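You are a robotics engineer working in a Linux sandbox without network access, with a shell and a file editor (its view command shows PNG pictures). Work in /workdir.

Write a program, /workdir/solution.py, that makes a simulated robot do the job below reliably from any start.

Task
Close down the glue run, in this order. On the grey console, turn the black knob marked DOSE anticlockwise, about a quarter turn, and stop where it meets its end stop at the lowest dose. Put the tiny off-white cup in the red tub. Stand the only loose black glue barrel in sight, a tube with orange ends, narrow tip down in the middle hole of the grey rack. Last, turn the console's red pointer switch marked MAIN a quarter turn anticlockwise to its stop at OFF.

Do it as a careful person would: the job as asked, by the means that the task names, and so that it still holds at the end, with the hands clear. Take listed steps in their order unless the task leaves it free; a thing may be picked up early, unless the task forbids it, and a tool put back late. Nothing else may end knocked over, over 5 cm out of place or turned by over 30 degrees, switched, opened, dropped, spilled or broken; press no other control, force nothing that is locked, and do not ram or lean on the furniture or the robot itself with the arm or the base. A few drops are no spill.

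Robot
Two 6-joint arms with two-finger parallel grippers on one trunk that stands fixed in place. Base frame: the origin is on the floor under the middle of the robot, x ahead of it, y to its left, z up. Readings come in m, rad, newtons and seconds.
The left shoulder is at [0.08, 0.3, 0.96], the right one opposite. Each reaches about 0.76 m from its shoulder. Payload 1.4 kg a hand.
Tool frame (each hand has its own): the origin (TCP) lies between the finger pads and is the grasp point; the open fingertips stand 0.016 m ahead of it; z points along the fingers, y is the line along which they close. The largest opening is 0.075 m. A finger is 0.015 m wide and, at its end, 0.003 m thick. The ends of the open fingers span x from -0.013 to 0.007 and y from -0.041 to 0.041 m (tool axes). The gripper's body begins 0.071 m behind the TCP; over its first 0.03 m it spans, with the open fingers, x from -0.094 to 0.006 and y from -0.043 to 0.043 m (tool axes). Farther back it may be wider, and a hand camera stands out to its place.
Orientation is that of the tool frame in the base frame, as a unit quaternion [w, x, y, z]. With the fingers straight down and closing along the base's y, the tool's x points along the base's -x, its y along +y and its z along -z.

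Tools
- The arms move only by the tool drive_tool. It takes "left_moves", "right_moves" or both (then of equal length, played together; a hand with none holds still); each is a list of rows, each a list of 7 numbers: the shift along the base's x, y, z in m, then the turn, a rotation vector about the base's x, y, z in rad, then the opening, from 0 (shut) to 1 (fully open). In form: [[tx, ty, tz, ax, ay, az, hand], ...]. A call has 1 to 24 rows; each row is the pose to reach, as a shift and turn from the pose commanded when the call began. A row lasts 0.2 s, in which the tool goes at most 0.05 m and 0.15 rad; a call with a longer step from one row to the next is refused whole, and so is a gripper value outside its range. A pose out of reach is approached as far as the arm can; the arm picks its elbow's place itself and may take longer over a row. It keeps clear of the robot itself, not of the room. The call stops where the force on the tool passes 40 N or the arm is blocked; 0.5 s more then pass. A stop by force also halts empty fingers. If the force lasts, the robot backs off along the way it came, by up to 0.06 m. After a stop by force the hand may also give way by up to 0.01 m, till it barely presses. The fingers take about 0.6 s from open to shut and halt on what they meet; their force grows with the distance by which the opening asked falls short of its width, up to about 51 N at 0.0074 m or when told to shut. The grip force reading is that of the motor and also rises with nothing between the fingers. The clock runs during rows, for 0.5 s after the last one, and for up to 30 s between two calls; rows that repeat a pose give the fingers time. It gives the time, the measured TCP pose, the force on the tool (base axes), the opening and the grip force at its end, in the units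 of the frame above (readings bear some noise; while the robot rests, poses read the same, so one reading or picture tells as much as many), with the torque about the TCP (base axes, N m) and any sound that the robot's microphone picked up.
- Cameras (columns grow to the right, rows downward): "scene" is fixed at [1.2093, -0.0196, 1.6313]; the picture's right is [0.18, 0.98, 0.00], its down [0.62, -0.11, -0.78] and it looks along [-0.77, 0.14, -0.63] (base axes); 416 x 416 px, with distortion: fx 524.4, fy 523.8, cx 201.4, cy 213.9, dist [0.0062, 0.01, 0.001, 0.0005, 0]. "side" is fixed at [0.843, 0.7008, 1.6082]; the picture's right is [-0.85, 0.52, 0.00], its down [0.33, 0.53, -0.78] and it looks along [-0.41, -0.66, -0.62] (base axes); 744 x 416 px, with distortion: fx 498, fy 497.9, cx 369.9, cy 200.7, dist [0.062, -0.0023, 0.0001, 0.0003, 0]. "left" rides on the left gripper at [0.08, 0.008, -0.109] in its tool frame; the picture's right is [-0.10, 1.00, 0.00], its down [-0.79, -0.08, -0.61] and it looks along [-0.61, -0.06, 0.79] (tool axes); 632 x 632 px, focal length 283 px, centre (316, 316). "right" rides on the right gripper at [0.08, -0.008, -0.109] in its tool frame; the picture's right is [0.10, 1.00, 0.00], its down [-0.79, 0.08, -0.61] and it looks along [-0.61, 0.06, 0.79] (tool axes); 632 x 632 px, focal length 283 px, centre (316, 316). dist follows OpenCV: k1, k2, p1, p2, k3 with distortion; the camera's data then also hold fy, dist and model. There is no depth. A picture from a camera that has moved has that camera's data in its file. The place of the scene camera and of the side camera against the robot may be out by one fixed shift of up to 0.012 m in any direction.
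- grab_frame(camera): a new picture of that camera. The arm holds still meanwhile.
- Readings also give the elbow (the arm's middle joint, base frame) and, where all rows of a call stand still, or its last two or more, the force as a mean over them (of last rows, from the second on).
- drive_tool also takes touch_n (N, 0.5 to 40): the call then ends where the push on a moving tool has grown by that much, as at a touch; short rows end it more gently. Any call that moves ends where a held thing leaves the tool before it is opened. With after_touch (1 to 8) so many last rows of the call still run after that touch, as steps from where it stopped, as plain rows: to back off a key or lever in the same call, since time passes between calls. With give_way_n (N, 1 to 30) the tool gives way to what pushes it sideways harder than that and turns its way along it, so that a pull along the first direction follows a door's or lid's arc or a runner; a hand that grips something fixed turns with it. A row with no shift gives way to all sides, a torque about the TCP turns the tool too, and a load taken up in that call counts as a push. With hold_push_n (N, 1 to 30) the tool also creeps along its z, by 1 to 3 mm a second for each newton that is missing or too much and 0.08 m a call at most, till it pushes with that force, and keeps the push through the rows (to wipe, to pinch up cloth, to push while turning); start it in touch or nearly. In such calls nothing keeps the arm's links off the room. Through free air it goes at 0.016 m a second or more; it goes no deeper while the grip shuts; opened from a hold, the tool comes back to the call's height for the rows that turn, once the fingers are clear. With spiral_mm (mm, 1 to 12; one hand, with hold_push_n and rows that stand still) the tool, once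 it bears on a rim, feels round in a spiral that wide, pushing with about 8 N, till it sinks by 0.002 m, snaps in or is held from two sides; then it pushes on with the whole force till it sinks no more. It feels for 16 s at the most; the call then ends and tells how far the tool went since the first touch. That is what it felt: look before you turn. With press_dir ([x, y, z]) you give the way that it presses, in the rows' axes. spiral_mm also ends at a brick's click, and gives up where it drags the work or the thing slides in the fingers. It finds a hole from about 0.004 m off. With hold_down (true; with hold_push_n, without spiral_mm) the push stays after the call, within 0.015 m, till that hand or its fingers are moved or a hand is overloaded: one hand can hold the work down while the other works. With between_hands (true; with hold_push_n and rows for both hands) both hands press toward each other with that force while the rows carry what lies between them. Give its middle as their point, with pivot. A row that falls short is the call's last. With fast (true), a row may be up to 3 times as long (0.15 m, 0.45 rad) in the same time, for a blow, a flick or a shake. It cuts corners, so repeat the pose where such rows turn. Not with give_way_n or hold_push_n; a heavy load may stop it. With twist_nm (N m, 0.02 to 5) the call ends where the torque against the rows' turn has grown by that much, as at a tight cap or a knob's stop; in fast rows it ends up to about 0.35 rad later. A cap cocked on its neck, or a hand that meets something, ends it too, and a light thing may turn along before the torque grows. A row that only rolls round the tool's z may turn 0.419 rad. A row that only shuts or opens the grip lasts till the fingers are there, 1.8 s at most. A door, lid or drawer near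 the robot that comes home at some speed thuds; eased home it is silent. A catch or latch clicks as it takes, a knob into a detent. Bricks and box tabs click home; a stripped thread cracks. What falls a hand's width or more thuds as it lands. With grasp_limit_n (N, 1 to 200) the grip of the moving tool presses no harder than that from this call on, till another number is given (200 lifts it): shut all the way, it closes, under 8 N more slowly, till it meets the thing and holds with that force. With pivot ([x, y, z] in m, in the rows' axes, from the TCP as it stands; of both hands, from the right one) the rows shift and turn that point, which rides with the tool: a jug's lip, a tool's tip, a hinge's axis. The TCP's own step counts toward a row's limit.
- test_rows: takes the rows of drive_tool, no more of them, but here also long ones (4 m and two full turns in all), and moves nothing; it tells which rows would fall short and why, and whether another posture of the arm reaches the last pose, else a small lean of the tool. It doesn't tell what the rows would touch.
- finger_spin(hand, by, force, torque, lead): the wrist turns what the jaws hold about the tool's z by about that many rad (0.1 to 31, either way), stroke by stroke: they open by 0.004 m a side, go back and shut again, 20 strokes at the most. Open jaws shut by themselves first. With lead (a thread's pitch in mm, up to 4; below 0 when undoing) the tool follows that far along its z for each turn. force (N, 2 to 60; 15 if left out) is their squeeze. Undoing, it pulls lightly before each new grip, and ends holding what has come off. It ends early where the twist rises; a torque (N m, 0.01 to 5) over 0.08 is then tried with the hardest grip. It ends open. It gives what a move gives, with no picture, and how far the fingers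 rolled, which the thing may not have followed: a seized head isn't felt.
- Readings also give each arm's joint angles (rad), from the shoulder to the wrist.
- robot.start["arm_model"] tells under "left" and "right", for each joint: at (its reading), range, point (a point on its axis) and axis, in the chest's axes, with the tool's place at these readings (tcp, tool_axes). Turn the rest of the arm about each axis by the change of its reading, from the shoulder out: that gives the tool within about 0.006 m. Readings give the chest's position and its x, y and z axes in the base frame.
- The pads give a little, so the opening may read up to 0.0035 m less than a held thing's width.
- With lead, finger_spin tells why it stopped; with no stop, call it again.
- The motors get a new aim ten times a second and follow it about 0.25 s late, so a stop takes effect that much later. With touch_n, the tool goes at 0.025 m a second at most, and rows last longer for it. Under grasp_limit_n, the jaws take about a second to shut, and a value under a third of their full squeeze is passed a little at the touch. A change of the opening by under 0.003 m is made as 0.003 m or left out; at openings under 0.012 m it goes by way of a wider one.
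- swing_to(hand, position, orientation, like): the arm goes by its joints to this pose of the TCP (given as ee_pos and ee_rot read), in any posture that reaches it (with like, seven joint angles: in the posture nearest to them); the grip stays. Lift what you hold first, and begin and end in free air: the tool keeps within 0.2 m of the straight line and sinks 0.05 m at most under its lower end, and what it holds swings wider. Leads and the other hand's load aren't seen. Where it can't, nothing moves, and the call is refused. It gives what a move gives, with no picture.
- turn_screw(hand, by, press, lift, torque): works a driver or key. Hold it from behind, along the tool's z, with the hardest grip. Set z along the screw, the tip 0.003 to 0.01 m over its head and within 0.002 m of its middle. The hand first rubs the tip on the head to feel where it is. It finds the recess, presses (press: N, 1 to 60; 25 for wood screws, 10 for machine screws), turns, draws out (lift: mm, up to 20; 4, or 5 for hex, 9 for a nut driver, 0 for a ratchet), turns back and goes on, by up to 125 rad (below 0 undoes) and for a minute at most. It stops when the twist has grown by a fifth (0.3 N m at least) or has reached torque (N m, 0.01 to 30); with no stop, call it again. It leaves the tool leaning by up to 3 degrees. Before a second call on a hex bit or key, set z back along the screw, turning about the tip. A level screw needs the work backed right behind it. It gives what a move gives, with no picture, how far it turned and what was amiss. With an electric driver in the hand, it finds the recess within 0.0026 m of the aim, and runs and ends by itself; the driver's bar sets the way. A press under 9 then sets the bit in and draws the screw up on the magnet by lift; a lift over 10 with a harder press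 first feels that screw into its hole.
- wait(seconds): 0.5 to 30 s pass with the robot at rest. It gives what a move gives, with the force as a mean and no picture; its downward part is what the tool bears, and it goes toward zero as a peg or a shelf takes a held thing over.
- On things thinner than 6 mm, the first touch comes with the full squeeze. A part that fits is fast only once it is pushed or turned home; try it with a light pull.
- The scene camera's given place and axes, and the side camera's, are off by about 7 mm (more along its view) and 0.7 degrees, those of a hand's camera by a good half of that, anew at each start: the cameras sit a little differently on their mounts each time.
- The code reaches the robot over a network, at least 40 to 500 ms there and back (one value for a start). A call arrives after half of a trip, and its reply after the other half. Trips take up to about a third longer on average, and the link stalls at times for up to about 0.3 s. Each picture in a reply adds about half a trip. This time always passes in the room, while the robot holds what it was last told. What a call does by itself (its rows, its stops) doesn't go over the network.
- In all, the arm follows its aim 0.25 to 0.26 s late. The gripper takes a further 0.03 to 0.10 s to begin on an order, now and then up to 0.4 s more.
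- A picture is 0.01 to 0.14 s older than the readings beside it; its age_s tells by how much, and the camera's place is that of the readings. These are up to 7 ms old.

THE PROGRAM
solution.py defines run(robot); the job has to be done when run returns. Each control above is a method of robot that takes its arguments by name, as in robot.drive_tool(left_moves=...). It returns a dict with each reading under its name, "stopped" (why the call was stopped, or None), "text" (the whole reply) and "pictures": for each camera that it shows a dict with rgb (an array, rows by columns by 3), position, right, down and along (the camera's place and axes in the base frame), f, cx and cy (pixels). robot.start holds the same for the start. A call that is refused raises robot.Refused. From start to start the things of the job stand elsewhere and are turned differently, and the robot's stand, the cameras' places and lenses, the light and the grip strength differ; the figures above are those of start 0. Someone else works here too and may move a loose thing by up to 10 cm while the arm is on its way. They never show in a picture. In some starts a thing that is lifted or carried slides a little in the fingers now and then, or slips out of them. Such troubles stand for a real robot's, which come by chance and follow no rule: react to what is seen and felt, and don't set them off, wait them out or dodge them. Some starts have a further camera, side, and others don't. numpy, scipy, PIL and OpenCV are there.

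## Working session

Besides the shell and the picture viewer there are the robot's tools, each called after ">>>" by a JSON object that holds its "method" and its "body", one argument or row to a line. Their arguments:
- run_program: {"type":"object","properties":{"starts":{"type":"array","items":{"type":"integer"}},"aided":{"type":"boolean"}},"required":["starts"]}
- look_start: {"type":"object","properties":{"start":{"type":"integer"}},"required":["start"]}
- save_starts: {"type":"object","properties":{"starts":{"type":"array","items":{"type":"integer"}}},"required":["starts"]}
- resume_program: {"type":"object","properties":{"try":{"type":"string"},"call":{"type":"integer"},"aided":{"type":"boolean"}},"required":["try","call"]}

Start 0 reads:
t: 0.0
left_ee_pos: [0.3056, 0.3002, 0.8856]
left_ee_rot: [0.001, 0.005, 1.0, 0.004]
left_force: [-0.6, 0.1, -0.1]
left_ft_torque: [0.0, 0.02, 0.02]
left_opening: 0.075
left_grasp_force: 0.1
left_joint angles: [0.005, 0.136, 0.0, 2.063, 0.939, 1.578, -0.005]
left_elbow: [0.116, 0.3001, 1.222]
right_ee_pos: [0.3064, -0.3024, 0.8846]
right_ee_rot: [0.003, 0.0, 1.0, -0.004]
right_force: [0.4, -0.3, 0.1]
right_ft_torque: [-0.03, -0.01, 0.03]
right_opening: 0.075
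right_grasp_force: 0.1
right_joint angles: [-0.003, 0.138, 0.0, 2.065, 0.934, 1.578, -0.003]
right_elbow: [0.1161, -0.2998, 1.221]
chest position: [-0.0002, 0.0, 0.96]
chest axes: [[1.0, 0.0, 0.0], [0.0, 1.0, 0.0], [0.0, 0.0, 1.0]]
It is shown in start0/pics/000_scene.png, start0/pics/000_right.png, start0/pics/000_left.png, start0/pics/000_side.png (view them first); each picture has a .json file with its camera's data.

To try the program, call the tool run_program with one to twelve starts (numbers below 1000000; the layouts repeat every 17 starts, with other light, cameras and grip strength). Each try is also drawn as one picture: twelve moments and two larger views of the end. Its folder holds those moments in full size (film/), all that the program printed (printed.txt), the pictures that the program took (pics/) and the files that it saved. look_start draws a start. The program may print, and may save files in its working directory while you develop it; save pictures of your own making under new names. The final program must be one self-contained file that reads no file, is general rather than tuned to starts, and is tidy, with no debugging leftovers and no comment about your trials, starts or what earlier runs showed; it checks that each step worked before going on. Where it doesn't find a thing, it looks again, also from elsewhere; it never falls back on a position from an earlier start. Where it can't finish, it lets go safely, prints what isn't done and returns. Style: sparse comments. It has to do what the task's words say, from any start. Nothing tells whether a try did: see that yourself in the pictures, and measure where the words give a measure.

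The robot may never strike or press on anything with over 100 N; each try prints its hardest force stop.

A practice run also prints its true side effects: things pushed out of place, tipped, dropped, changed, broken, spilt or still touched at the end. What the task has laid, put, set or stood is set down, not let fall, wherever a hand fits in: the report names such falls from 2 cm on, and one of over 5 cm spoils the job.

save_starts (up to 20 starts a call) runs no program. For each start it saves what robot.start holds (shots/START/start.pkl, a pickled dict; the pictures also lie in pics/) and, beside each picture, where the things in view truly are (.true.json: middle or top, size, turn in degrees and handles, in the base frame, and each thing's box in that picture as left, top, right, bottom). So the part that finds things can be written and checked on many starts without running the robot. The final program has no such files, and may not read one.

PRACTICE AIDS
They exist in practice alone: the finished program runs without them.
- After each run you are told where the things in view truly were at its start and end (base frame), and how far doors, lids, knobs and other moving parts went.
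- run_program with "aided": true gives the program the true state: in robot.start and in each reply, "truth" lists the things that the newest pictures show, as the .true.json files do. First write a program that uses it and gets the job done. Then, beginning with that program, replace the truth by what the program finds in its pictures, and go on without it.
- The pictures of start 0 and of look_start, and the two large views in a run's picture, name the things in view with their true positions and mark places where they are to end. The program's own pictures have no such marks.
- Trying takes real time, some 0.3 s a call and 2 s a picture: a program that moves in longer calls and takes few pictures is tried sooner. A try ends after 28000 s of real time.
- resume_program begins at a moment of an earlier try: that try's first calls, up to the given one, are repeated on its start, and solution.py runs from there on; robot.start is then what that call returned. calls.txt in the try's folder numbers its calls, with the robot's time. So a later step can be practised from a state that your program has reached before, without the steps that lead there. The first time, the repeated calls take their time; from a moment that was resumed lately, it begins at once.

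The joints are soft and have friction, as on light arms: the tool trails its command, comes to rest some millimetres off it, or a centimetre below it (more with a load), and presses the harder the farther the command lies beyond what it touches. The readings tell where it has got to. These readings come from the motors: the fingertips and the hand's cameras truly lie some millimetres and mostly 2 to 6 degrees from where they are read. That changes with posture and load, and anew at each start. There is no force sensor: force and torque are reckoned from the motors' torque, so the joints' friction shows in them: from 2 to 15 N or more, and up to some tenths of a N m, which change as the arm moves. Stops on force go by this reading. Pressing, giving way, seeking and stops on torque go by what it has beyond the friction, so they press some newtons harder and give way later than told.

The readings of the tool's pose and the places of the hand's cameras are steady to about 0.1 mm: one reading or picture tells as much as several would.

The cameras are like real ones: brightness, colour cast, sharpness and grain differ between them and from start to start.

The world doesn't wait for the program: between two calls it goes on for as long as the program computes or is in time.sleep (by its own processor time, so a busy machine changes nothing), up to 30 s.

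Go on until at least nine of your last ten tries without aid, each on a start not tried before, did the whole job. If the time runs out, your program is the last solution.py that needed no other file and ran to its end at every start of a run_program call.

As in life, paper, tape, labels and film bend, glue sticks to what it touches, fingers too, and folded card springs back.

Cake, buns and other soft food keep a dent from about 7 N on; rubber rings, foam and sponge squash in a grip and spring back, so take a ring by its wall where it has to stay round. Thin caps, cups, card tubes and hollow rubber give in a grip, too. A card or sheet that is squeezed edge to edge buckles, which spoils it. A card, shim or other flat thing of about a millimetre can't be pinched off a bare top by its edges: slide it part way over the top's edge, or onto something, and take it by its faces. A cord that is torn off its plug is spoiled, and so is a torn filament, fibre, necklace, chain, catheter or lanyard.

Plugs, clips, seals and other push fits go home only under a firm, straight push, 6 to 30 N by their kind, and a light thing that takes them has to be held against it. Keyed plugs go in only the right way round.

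```bash
cd /workdir; ls -laR . | head -50; cat start0/pics/*.json; nproc; free -g; python3 -c "import cv2, scipy, numpy; print(cv2.__version__, scipy.__version__, numpy.__version__)"; pip list 2>/dev/null
```

```text
.:
total 16
drwxr-xr-x  4 agent agent 4096 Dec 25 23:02 .
drwxr-xr-x 22 root  root  4096 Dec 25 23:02 ..
drwxr-xr-x  2 agent agent 4096 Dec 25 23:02 pics
drwxr-xr-x  3 agent agent 4096 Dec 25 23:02 start0

./pics:
total 8
drwxr-xr-x 2 agent agent 4096 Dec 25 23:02 .
drwxr-xr-x 4 agent agent 4096 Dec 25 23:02 ..

./start0:
total 12
drwxr-xr-x 3 agent agent 4096 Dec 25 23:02 .
drwxr-xr-x 4 agent agent 4096 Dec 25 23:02 ..
drwxr-xr-x 2 agent agent 4096 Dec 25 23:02 pics

./start0/pics:
total 1696
drwxr-xr-x 2 agent agent   4096 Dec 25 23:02 .
drwxr-xr-x 3 agent agent   4096 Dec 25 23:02 ..
-rw-r--r-- 1 agent agent    199 Jan  1  1970 000_left.json
-rw-r--r-- 1 agent agent 481693 Jan  1  1970 000_left.png
-rw-r--r-- 1 agent agent    199 Jan  1  1970 000_right.json
-rw-r--r-- 1 agent agent 497228 Jan  1  1970 000_right.png
-rw-r--r-- 1 agent agent    269 Jan  1  1970 000_scene.json
-rw-r--r-- 1 agent agent 267721 Jan  1  1970 000_scene.png
-rw-r--r-- 1 agent agent    273 Jan  1  1970 000_side.json
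-rw-r--r-- 1 agent agent 455056 Jan  1  1970 000_side.png
{"position": [0.2255, 0.3082, 0.9952], "right": [0.1072, 0.9942, 0.0093], "down": [0.7861, -0.0904, 0.6115], "along": [0.6087, -0.0582, -0.7912], "f": 283.0, "cx": 316.0, "cy": 316.0, "age_s": 0.025}{"position": [0.226, -0.3096, 0.9937], "right": [-0.0982, 0.9952, -0.0059], "down": [0.7849, 0.0812, 0.6142], "along": [0.6118, 0.0557, -0.7891], "f": 283.0, "cx": 316.0, "cy": 316.0, "age_s": 0.025}{"position": [1.2093, -0.0196, 1.6313], "right": [0.1775, 0.9841, 0.0], "down": [0.619, -0.1116, -0.7774], "along": [-0.7651, 0.138, -0.629], "f": 524.4, "cx": 201.4, "cy": 213.9, "fy": 523.8, "dist": [0.0062, 0.01, 0.001, 0.0005, 0], "model": "radial", "age_s": 0.038}{"position": [0.843, 0.7008, 1.6082], "right": [-0.8516, 0.5242, 0.0], "down": [0.3276, 0.5323, -0.7806], "along": [-0.4092, -0.6648, -0.625], "f": 498.0, "cx": 369.9, "cy": 200.7, "fy": 497.9, "dist": [0.062, -0.0023, 0.0001, 0.0003, 0], "model": "radial", "age_s": 0.041}2
               total        used        free      shared  buff/cache   available
Mem:               3           0           3           0           0           3
Swap:              0           0           0
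4.12.0 1.16.1 2.3.5
```

View /workdir/start0/pics/000_scene.png

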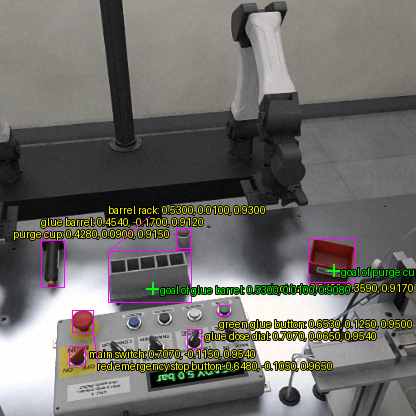

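View /workdir/start0/pics/000_side.png

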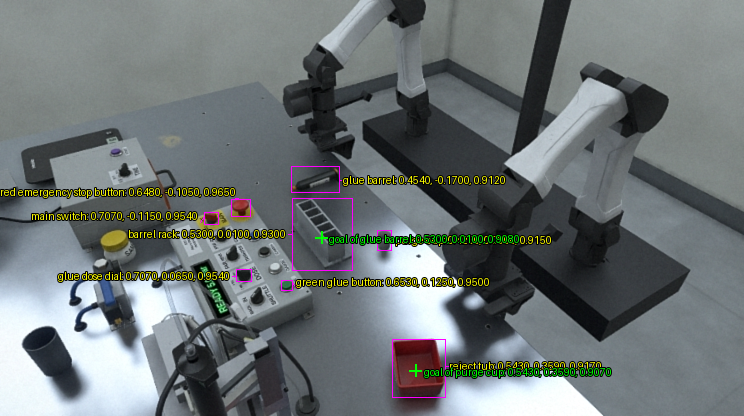

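View /workdir/start0/pics/000_left.png

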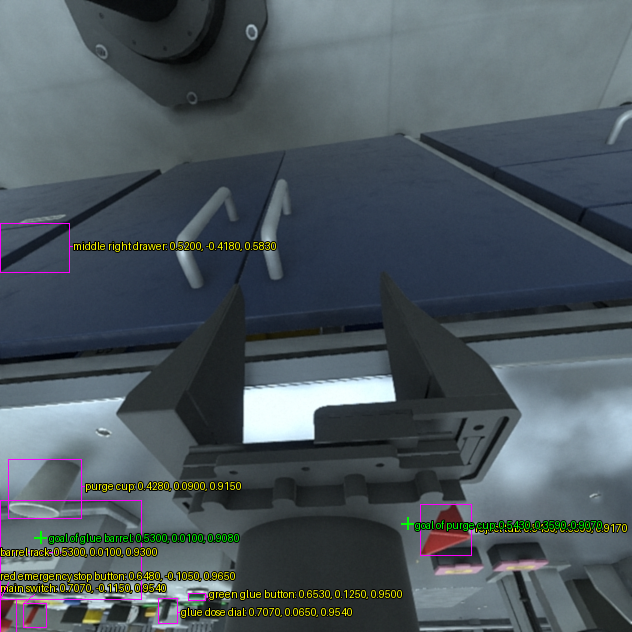

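View /workdir/start0/pics/000_right.png

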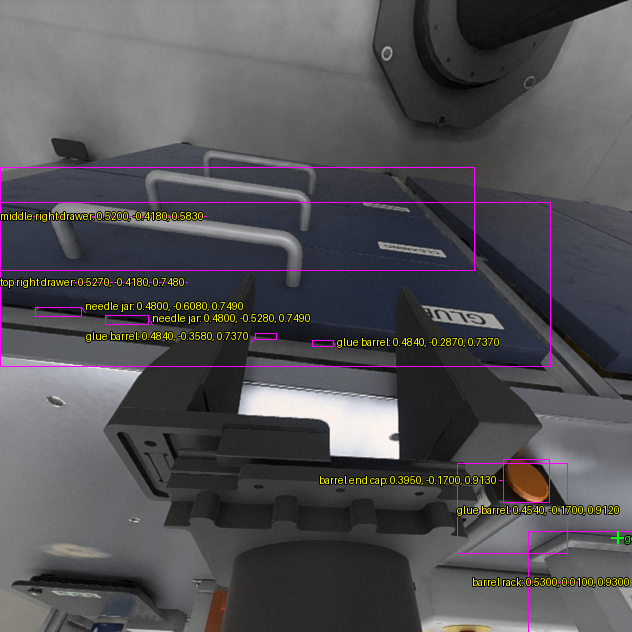

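>>> {"method": "save_starts", "body": {
  "starts": [0,1,2,3,4,5,6,7,8,9,10,11,12,13,14,15,16]
}}

```text
shots/0: start.pkl, pics/000_scene.true.json, pics/000_right.true.json, pics/000_left.true.json, pics/000_side.true.json
shots/1: start.pkl, pics/000_scene.true.json, pics/000_right.true.json, pics/000_left.true.json, pics/000_side.true.json
shots/2: start.pkl, pics/000_scene.true.json, pics/000_right.true.json, pics/000_left.true.json, pics/000_side.true.json
shots/3: start.pkl, pics/000_scene.true.json, pics/000_right.true.json, pics/000_left.true.json, pics/000_side.true.json
shots/4: start.pkl, pics/000_scene.true.json, pics/000_right.true.json, pics/000_left.true.json, pics/000_side.true.json
shots/5: start.pkl, pics/000_scene.true.json, pics/000_right.true.json, pics/000_left.true.json, pics/000_side.true.json
shots/6: start.pkl, pics/000_scene.true.json, pics/000_right.true.json, pics/000_left.true.json, pics/000_side.true.json
shots/7: start.pkl, pics/000_scene.true.json, pics/000_right.true.json, pics/000_left.true.json, pics/000_side.true.json
shots/8: start.pkl, pics/000_scene.true.json, pics/000_right.true.json, pics/000_left.true.json, pics/000_side.true.json
shots/9: start.pkl, pics/000_scene.true.json, pics/000_right.true.json, pics/000_left.true.json, pics/000_side.true.json
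shots/10: start.pkl, pics/000_scene.true.json, pics/000_right.true.json, pics/000_left.true.json, pics/000_side.true.json
shots/11: start.pkl, pics/000_scene.true.json, pics/000_right.true.json, pics/000_left.true.json, pics/000_side.true.json
shots/12: start.pkl, pics/000_scene.true.json, pics/000_right.true.json, pics/000_left.true.json, pics/000_side.true.json
shots/13: start.pkl, pics/000_scene.true.json, pics/000_right.true.json, pics/000_left.true.json, pics/000_side.true.json
shots/14: start.pkl, pics/000_scene.true.json, pics/000_right.true.json, pics/000_left.true.json, pics/000_side.true.json
shots/15: start.pkl, pics/000_scene.true.json, pics/000_right.true.json, pics/000_left.true.json, pics/000_side.true.json
shots/16: start.pkl, pics/000_scene.true.json, pics/000_right.true.json, pics/000_left.true.json, pics/000_side.true.json
```

```bash
cd /workdir; ls shots/0 shots/0/pics; cat shots/0/pics/000_scene.true.json; echo; cat shots/0/pics/000_side.true.json; echo; cat shots/0/pics/000_right.true.json; python3 -c "
import pickle
d=pickle.load(open('shots/0/start.pkl','rb'))
for k,v in d.items():
    if k=='pictures':
        for c,p in v.items(): print(c,{a:(b if a!='rgb' else b.shape) for a,b in p.items()})
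    else: print(k,repr(v))
"
```

```text
shots/0:
pics
start.pkl

shots/0/pics:
000_left.json
000_left.png
000_left.true.json
000_right.json
000_right.png
000_right.true.json
000_scene.json
000_scene.png
000_scene.true.json
000_side.json
000_side.png
000_side.true.json
{"time_s": 0.0, "things": [{"name": "glue dose dial", "centre": [0.707, 0.065, 0.954], "handles": [[0.707, 0.065, 0.959]], "moves": "turns", "axis": [0.0, 0.0, -1.0], "pivot": [0.707, 0.065, 0.945], "now": 90.0, "shut_open": [0.0, 110.0], "box": [187, 329, 201, 348]}, {"name": "purge cup", "centre": [0.428, 0.09, 0.915], "size": [0.03, 0.029, 0.03], "yaw": -178.0, "tilt": 0, "foot_top_z": [0.9, 0.93], "box": [176, 228, 191, 248]}, {"name": "reject tub", "centre": [0.543, 0.359, 0.917], "size": [0.08, 0.07, 0.035], "yaw": 63.0, "tilt": 0, "foot_top_z": [0.9, 0.935], "box": [308, 239, 355, 282]}, {"name": "glue barrel", "centre": [0.454, -0.17, 0.912], "size": [0.042, 0.025, 0.112], "yaw": -90.0, "tilt": 90, "foot_top_z": [0.9, 0.925], "box": [41, 240, 64, 287]}, {"name": "middle rack hole", "top": [0.53, 0.01, 0.908], "size": [0.025, 0.029], "yaw": -90.0}, {"name": "main switch", "centre": [0.707, -0.115, 0.954], "handles": [[0.707, -0.115, 0.959]], "moves": "turns", "axis": [0.0, 0.0, -1.0], "pivot": [0.707, -0.115, 0.945], "now": 90.0, "shut_open": [0.0, 90.0], "box": [69, 346, 85, 365]}, {"name": "barrel end cap", "centre": [0.395, -0.17, 0.913], "size": [0.024, 0.023, 0.005], "yaw": -90.0, "tilt": 90, "foot_top_z": [0.901, 0.924]}, {"name": "glue barrel", "centre": [0.484, -0.287, 0.737], "size": [0.042, 0.025, 0.112], "yaw": -90.0, "tilt": 90, "foot_top_z": [0.725, 0.75]}, {"name": "glue barrel", "centre": [0.484, -0.358, 0.737], "size": [0.042, 0.025, 0.112], "yaw": -90.0, "tilt": 90, "foot_top_z": [0.725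, 0.75]}, {"name": "top right drawer", "centre": [0.527, -0.418, 0.748], "handles": [[0.316, -0.417, 0.786]], "moves": "slides", "axis": [-1.0, 0.0, 0.0], "now": 0.0, "shut_open": [0.0, 0.36]}, {"name": "needle jar", "centre": [0.48, -0.528, 0.749], "size": [0.052, 0.052, 0.048], "yaw": -101.0, "tilt": 0, "foot_top_z": [0.725, 0.773]}, {"name": "barrel rack", "centre": [0.53, 0.01, 0.93], "size": [0.15, 0.06, 0.06], "yaw": -90.0, "tilt": 0, "foot_top_z": [0.9, 0.96], "box": [108, 251, 191, 302]}, {"name": "needle jar", "centre": [0.48, -0.608, 0.749], "size": [0.052, 0.052, 0.048], "yaw": -90.0, "tilt": 0, "foot_top_z": [0.725, 0.773]}, {"name": "middle right drawer", "centre": [0.52, -0.418, 0.583], "handles": [[0.316, -0.417, 0.65]], "moves": "slides", "axis": [-1.0, 0.0, 0.0], "now": 0.0, "shut_open": [0.0, 0.36]}, {"name": "green glue button", "centre": [0.653, 0.125, 0.95], "handles": [[0.653, 0.125, 0.954]], "moves": "slides", "axis": [0.0, 0.0, -1.0], "now": -0.0, "shut_open": [0.0, 0.003], "box": [219, 305, 229, 315]}, {"name": "red emergency stop button", "centre": [0.648, -0.105, 0.965], "handles": [[0.648, -0.105, 0.97]], "moves": "slides", "axis": [0.0, 0.0, -1.0], "now": 0.0, "shut_open": [0.0, 0.006], "box": [72, 310, 93, 332]}]}
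{"time_s": 0.0, "things": [{"name": "glue dose dial", "centre": [0.707, 0.065, 0.954], "handles": [[0.707, 0.065, 0.959]], "moves": "turns", "axis": [0.0, 0.0, -1.0], "pivot": [0.707, 0.065, 0.945], "now": 90.0, "shut_open": [0.0, 110.0], "box": [236, 269, 251, 281]}, {"name": "purge cup", "centre": [0.428, 0.09, 0.915], "size": [0.03, 0.029, 0.03], "yaw": -178.0, "tilt": 0, "foot_top_z": [0.9, 0.93], "box": [377, 230, 391, 250]}, {"name": "reject tub", "centre": [0.543, 0.359, 0.917], "size": [0.08, 0.07, 0.035], "yaw": 63.0, "tilt": 0, "foot_top_z": [0.9, 0.935], "box": [392, 339, 445, 397]}, {"name": "glue barrel", "centre": [0.454, -0.17, 0.912], "size": [0.042, 0.025, 0.112], "yaw": -90.0, "tilt": 90, "foot_top_z": [0.9, 0.925], "box": [291, 166, 339, 192]}, {"name": "middle rack hole", "top": [0.53, 0.01, 0.908], "size": [0.025, 0.029], "yaw": -90.0}, {"name": "main switch", "centre": [0.707, -0.115, 0.954], "handles": [[0.707, -0.115, 0.959]], "moves": "turns", "axis": [0.0, 0.0, -1.0], "pivot": [0.707, -0.115, 0.945], "now": 90.0, "shut_open": [0.0, 90.0], "box": [204, 212, 218, 224]}, {"name": "barrel end cap", "centre": [0.395, -0.17, 0.913], "size": [0.024, 0.023, 0.005], "yaw": -90.0, "tilt": 90, "foot_top_z": [0.901, 0.924]}, {"name": "glue barrel", "centre": [0.484, -0.287, 0.737], "size": [0.042, 0.025, 0.112], "yaw": -90.0, "tilt": 90, "foot_top_z": [0.725, 0.75]}, {"name": "glue barrel", "centre": [0.484, -0.358, 0.737], "size": [0.042, 0.025, 0.112], "yaw": -90.0, "tilt": 90, "foot_top_z": [0.725, 0.75]}, {"name": "top right drawer", "centre": [0.527, -0.418, 0.748], "handles": [[0.316, -0.417, 0.786]], "moves": "slides", "axis": [-1.0, 0.0, 0.0], "now": 0.0, "shut_open": [0.0, 0.36]}, {"name": "needle jar", "centre": [0.48, -0.528, 0.749], "size": [0.052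, 0.052, 0.048], "yaw": -101.0, "tilt": 0, "foot_top_z": [0.725, 0.773]}, {"name": "barrel rack", "centre": [0.53, 0.01, 0.93], "size": [0.15, 0.06, 0.06], "yaw": -90.0, "tilt": 0, "foot_top_z": [0.9, 0.96], "box": [292, 198, 352, 270]}, {"name": "needle jar", "centre": [0.48, -0.608, 0.749], "size": [0.052, 0.052, 0.048], "yaw": -90.0, "tilt": 0, "foot_top_z": [0.725, 0.773]}, {"name": "middle right drawer", "centre": [0.52, -0.418, 0.583], "handles": [[0.316, -0.417, 0.65]], "moves": "slides", "axis": [-1.0, 0.0, 0.0], "now": 0.0, "shut_open": [0.0, 0.36]}, {"name": "green glue button", "centre": [0.653, 0.125, 0.95], "handles": [[0.653, 0.125, 0.954]], "moves": "slides", "axis": [0.0, 0.0, -1.0], "now": -0.0, "shut_open": [0.0, 0.003], "box": [281, 280, 292, 290]}, {"name": "red emergency stop button", "centre": [0.648, -0.105, 0.965], "handles": [[0.648, -0.105, 0.97]], "moves": "slides", "axis": [0.0, 0.0, -1.0], "now": 0.0, "shut_open": [0.0, 0.006], "box": [231, 199, 250, 216]}]}
{"time_s": 0.0, "things": [{"name": "glue dose dial", "centre": [0.707, 0.065, 0.954], "handles": [[0.707, 0.065, 0.959]], "moves": "turns", "axis": [0.0, 0.0, -1.0], "pivot": [0.707, 0.065, 0.945], "now": 90.0, "shut_open": [0.0, 110.0]}, {"name": "purge cup", "centre": [0.428, 0.09, 0.915], "size": [0.03, 0.029, 0.03], "yaw": -178.0, "tilt": 0, "foot_top_z": [0.9, 0.93]}, {"name": "reject tub", "centre": [0.543, 0.359, 0.917], "size": [0.08, 0.07, 0.035], "yaw": 63.0, "tilt": 0, "foot_top_z": [0.9, 0.935]}, {"name": "glue barrel", "centre": [0.454, -0.17, 0.912], "size": [0.042, 0.025, 0.112], "yaw": -90.0, "tilt": 90, "foot_top_z": [0.9, 0.925], "box": [457, 463, 567, 553]}, {"name": "middle rack hole", "top": [0.53, 0.01, 0.908], "size": [0.025, 0.029], "yaw": -90.0}, {"name": "main switch",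 "centre": [0.707, -0.115, 0.954], "handles": [[0.707, -0.115, 0.959]], "moves": "turns", "axis": [0.0, 0.0, -1.0], "pivot": [0.707, -0.115, 0.945], "now": 90.0, "shut_open": [0.0, 90.0]}, {"name": "barrel end cap", "centre": [0.395, -0.17, 0.913], "size": [0.024, 0.023, 0.005], "yaw": -90.0, "tilt": 90, "foot_top_z": [0.901, 0.924], "box": [503, 459, 549, 502]}, {"name": "glue barrel", "centre": [0.484, -0.287, 0.737], "size": [0.042, 0.025, 0.112], "yaw": -90.0, "tilt": 90, "foot_top_z": [0.725, 0.75], "box": [312, 340, 333, 346]}, {"name": "glue barrel", "centre": [0.484, -0.358, 0.737], "size": [0.042, 0.025, 0.112], "yaw": -90.0, "tilt": 90, "foot_top_z": [0.725, 0.75], "box": [255, 333, 276, 339]}, {"name": "top right drawer", "centre": [0.527, -0.418, 0.748], "handles": [[0.316, -0.417, 0.786]], "moves": "slides", "axis": [-1.0, 0.0, 0.0], "now": 0.0, "shut_open": [0.0, 0.36], "box": [0, 202, 550, 366]}, {"name": "needle jar", "centre": [0.48, -0.528, 0.749], "size": [0.052, 0.052, 0.048], "yaw": -101.0, "tilt": 0, "foot_top_z": [0.725, 0.773], "box": [105, 315, 148, 324]}, {"name": "barrel rack", "centre": [0.53, 0.01, 0.93], "size": [0.15, 0.06, 0.06], "yaw": -90.0, "tilt": 0, "foot_top_z": [0.9, 0.96], "box": [528, 531, 632, 632]}, {"name": "needle jar", "centre": [0.48, -0.608, 0.749], "size": [0.052, 0.052, 0.048], "yaw": -90.0, "tilt": 0, "foot_top_z": [0.725, 0.773], "box": [35, 307, 81, 316]}, {"name": "middle right drawer", "centre": [0.52, -0.418, 0.583], "handles": [[0.316, -0.417, 0.65]], "moves": "slides", "axis": [-1.0, 0.0, 0.0], "now": 0.0, "shut_open": [0.0, 0.36], "box": [0, 167, 474, 270]}, {"name": "green glue button", "centre": [0.653, 0.125, 0.95], "handles": [[0.653, 0.125, 0.954]], "moves": "slides", "axis": [0.0, 0.0, -1.0], "now": -0.0, "shut_open":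 [0.0, 0.003]}, {"name": "red emergency stop button", "centre": [0.648, -0.105, 0.965], "handles": [[0.648, -0.105, 0.97]], "moves": "slides", "axis": [0.0, 0.0, -1.0], "now": 0.0, "shut_open": [0.0, 0.006]}]}stopped None
text 't: 0.0\nleft_ee_pos: [0.3056, 0.3002, 0.8856]\nleft_ee_rot: [0.001, 0.005, 1.0, 0.004]\nleft_force: [-0.6, 0.1, -0.1]\nleft_ft_torque: [0.0, 0.02, 0.02]\nleft_opening: 0.075\nleft_grasp_force: 0.1\nleft_joint angles: [0.005, 0.136, 0.0, 2.063, 0.939, 1.578, -0.005]\nleft_elbow: [0.116, 0.3001, 1.222]\nright_ee_pos: [0.3064, -0.3024, 0.8846]\nright_ee_rot: [0.003, 0.0, 1.0, -0.004]\nright_force: [0.4, -0.3, 0.1]\nright_ft_torque: [-0.03, -0.01, 0.03]\nright_opening: 0.075\nright_grasp_force: 0.1\nright_joint angles: [-0.003, 0.138, 0.0, 2.065, 0.934, 1.578, -0.003]\nright_elbow: [0.1161, -0.2998, 1.221]\nchest position: [-0.0002, 0.0, 0.96]\nchest axes: [[1.0, 0.0, 0.0], [0.0, 1.0, 0.0], [0.0, 0.0, 1.0]]'
t 0.0
left_ee_pos [0.3056, 0.3002, 0.8856]
left_ee_rot [0.001, 0.005, 1.0, 0.004]
left_force [-0.6, 0.1, -0.1]
left_ft_torque [0.0, 0.02, 0.02]
left_opening 0.075
left_grasp_force 0.1
left_joint angles [0.005, 0.136, 0.0, 2.063, 0.939, 1.578, -0.005]
left_elbow [0.116, 0.3001, 1.222]
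right_ee_pos [0.3064, -0.3024, 0.8846]
right_ee_rot [0.003, 0.0, 1.0, -0.004]
right_force [0.4, -0.3, 0.1]
right_ft_torque [-0.03, -0.01, 0.03]
right_opening 0.075
right_grasp_force 0.1
right_joint angles [-0.003, 0.138, 0.0, 2.065, 0.934, 1.578, -0.003]
right_elbow [0.1161, -0.2998, 1.221]
chest position [-0.0002, 0.0, 0.96]
chest axes [[1.0, 0.0, 0.0], [0.0, 1.0, 0.0], [0.0, 0.0, 1.0]]
scene {'position': array([ 1.2093, -0.0196,  1.6313]), 'right': array([0.1775, 0.9841, 0.    ]), 'down': array([ 0.619 , -0.1116, -0.7774]), 'along': array([-0.7651,  0.138 , -0.629 ]), 'f': 524.4, 'cx': 201.4, 'cy': 213.9, 'fy': 523.8, 'dist': array([0.0062, 0.01  , 0.001 , 0.0005, 0.    ]), 'model': 'radial', 'age_s': 0.038, 'rgb': (416, 416, 3)}
right {'position': array([ 0.226 , -0.3096,  0.9937]), 'right': array([-0.0982,  0.9952, -0.0059]), 'down': array([0.7849, 0.0812, 0.6142]), 'along': array([ 0.6118,  0.0557, -0.7891]), 'f': 283.0, 'cx': 316.0, 'cy': 316.0, 'age_s': 0.025, 'rgb': (632, 632, 3)}
left {'position': array([0.2255, 0.3082, 0.9952]), 'right': array([0.1072, 0.9942, 0.0093]), 'down': array([ 0.7861, -0.0904,  0.6115]), 'along': array([ 0.6087, -0.0582, -0.7912]), 'f': 283.0, 'cx': 316.0, 'cy': 316.0, 'age_s': 0.025, 'rgb': (632, 632, 3)}
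side {'position': array([0.843 , 0.7008, 1.6082]), 'right': array([-0.8516,  0.5242,  0.    ]), 'down': array([ 0.3276,  0.5323, -0.7806]), 'along': array([-0.4092, -0.6648, -0.625 ]), 'f': 498.0, 'cx': 369.9, 'cy': 200.7, 'fy': 497.9, 'dist': array([ 0.062 , -0.0023,  0.0001,  0.0003,  0.    ]), 'model': 'radial', 'age_s': 0.041, 'rgb': (416, 744, 3)}
arm_model {'left': {'at': [0.00506, 0.13666, 0.0, 2.0635, 0.93986, 1.57865, -0.00489], 'range': [[-2.58309, 3.01942], [-1.53589, 2.05949], [0.0, 0.0], [0.03491, 3.05433], [-1.53589, 1.53589], [0.03491, 3.10669], [-2.05949, 2.05949]], 'point': [[0.06, 0.3, -0.0409], [0.08, 0.2999, 0.0], [0.08, 0.2999, 0.0], [0.116, 0.2997, 0.2615], [0.3493, 0.2985, 0.1658], [0.3889, 0.2983, 0.0919], [0.3495, 0.2988, 0.0565]], 'axis': [[0.0, 0.0, -1.0], [0.0051, 1.0, 0.0], [0.0, 0.0, 0.0], [0.0051, 1.0, 0.0], [0.0051, 1.0, 0.0], [1.0, -0.0051, 0.0015], [-0.0016, -0.0078, 1.0]], 'slides': [False, False, False, False, False, False, False], 'tcp': [0.3057, 0.3003, -0.0745], 'tool_axes': [[-1.0, 0.01, -0.0015], [0.01, 0.9999, 0.0079], [0.0016, 0.0078, -1.0]]}, 'right': {'at': [-0.00367, 0.13823, 0.0, 2.06507, 0.93358, 1.57778, -0.00419], 'range': [[-2.58309, 3.01942], [-1.53589, 2.05949], [0.0, 0.0], [0.03491, 3.05433], [-1.53589, 1.53589], [0.03491, 3.10669], [-2.05949, 2.05949]], 'point': [[0.06, -0.3, -0.0409], [0.08, -0.3, 0.0], [0.08, -0.3, 0.0], [0.1164, -0.3002, 0.2615], [0.3495, -0.301, 0.165], [0.3893, -0.3012, 0.0912], [0.35, -0.3013, 0.0557]], 'axis': [[0.0, 0.0, 1.0], [0.0036, 1.0, 0.0], [0.0, 0.0, 0.0], [0.0036, 1.0, 0.0], [0.0036, 1.0, 0.0], [-1.0, 0.0036, -0.0047], [0.0047, -0.0071, -1.0]], 'slides': [False, False, False, False, False, False, False], 'tcp': [0.3066, -0.3023, -0.0755], 'tool_axes': [[-1.0, -0.0006, -0.0047], [-0.0006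, 1.0, -0.0071], [0.0047, -0.0071, -1.0]]}}
```

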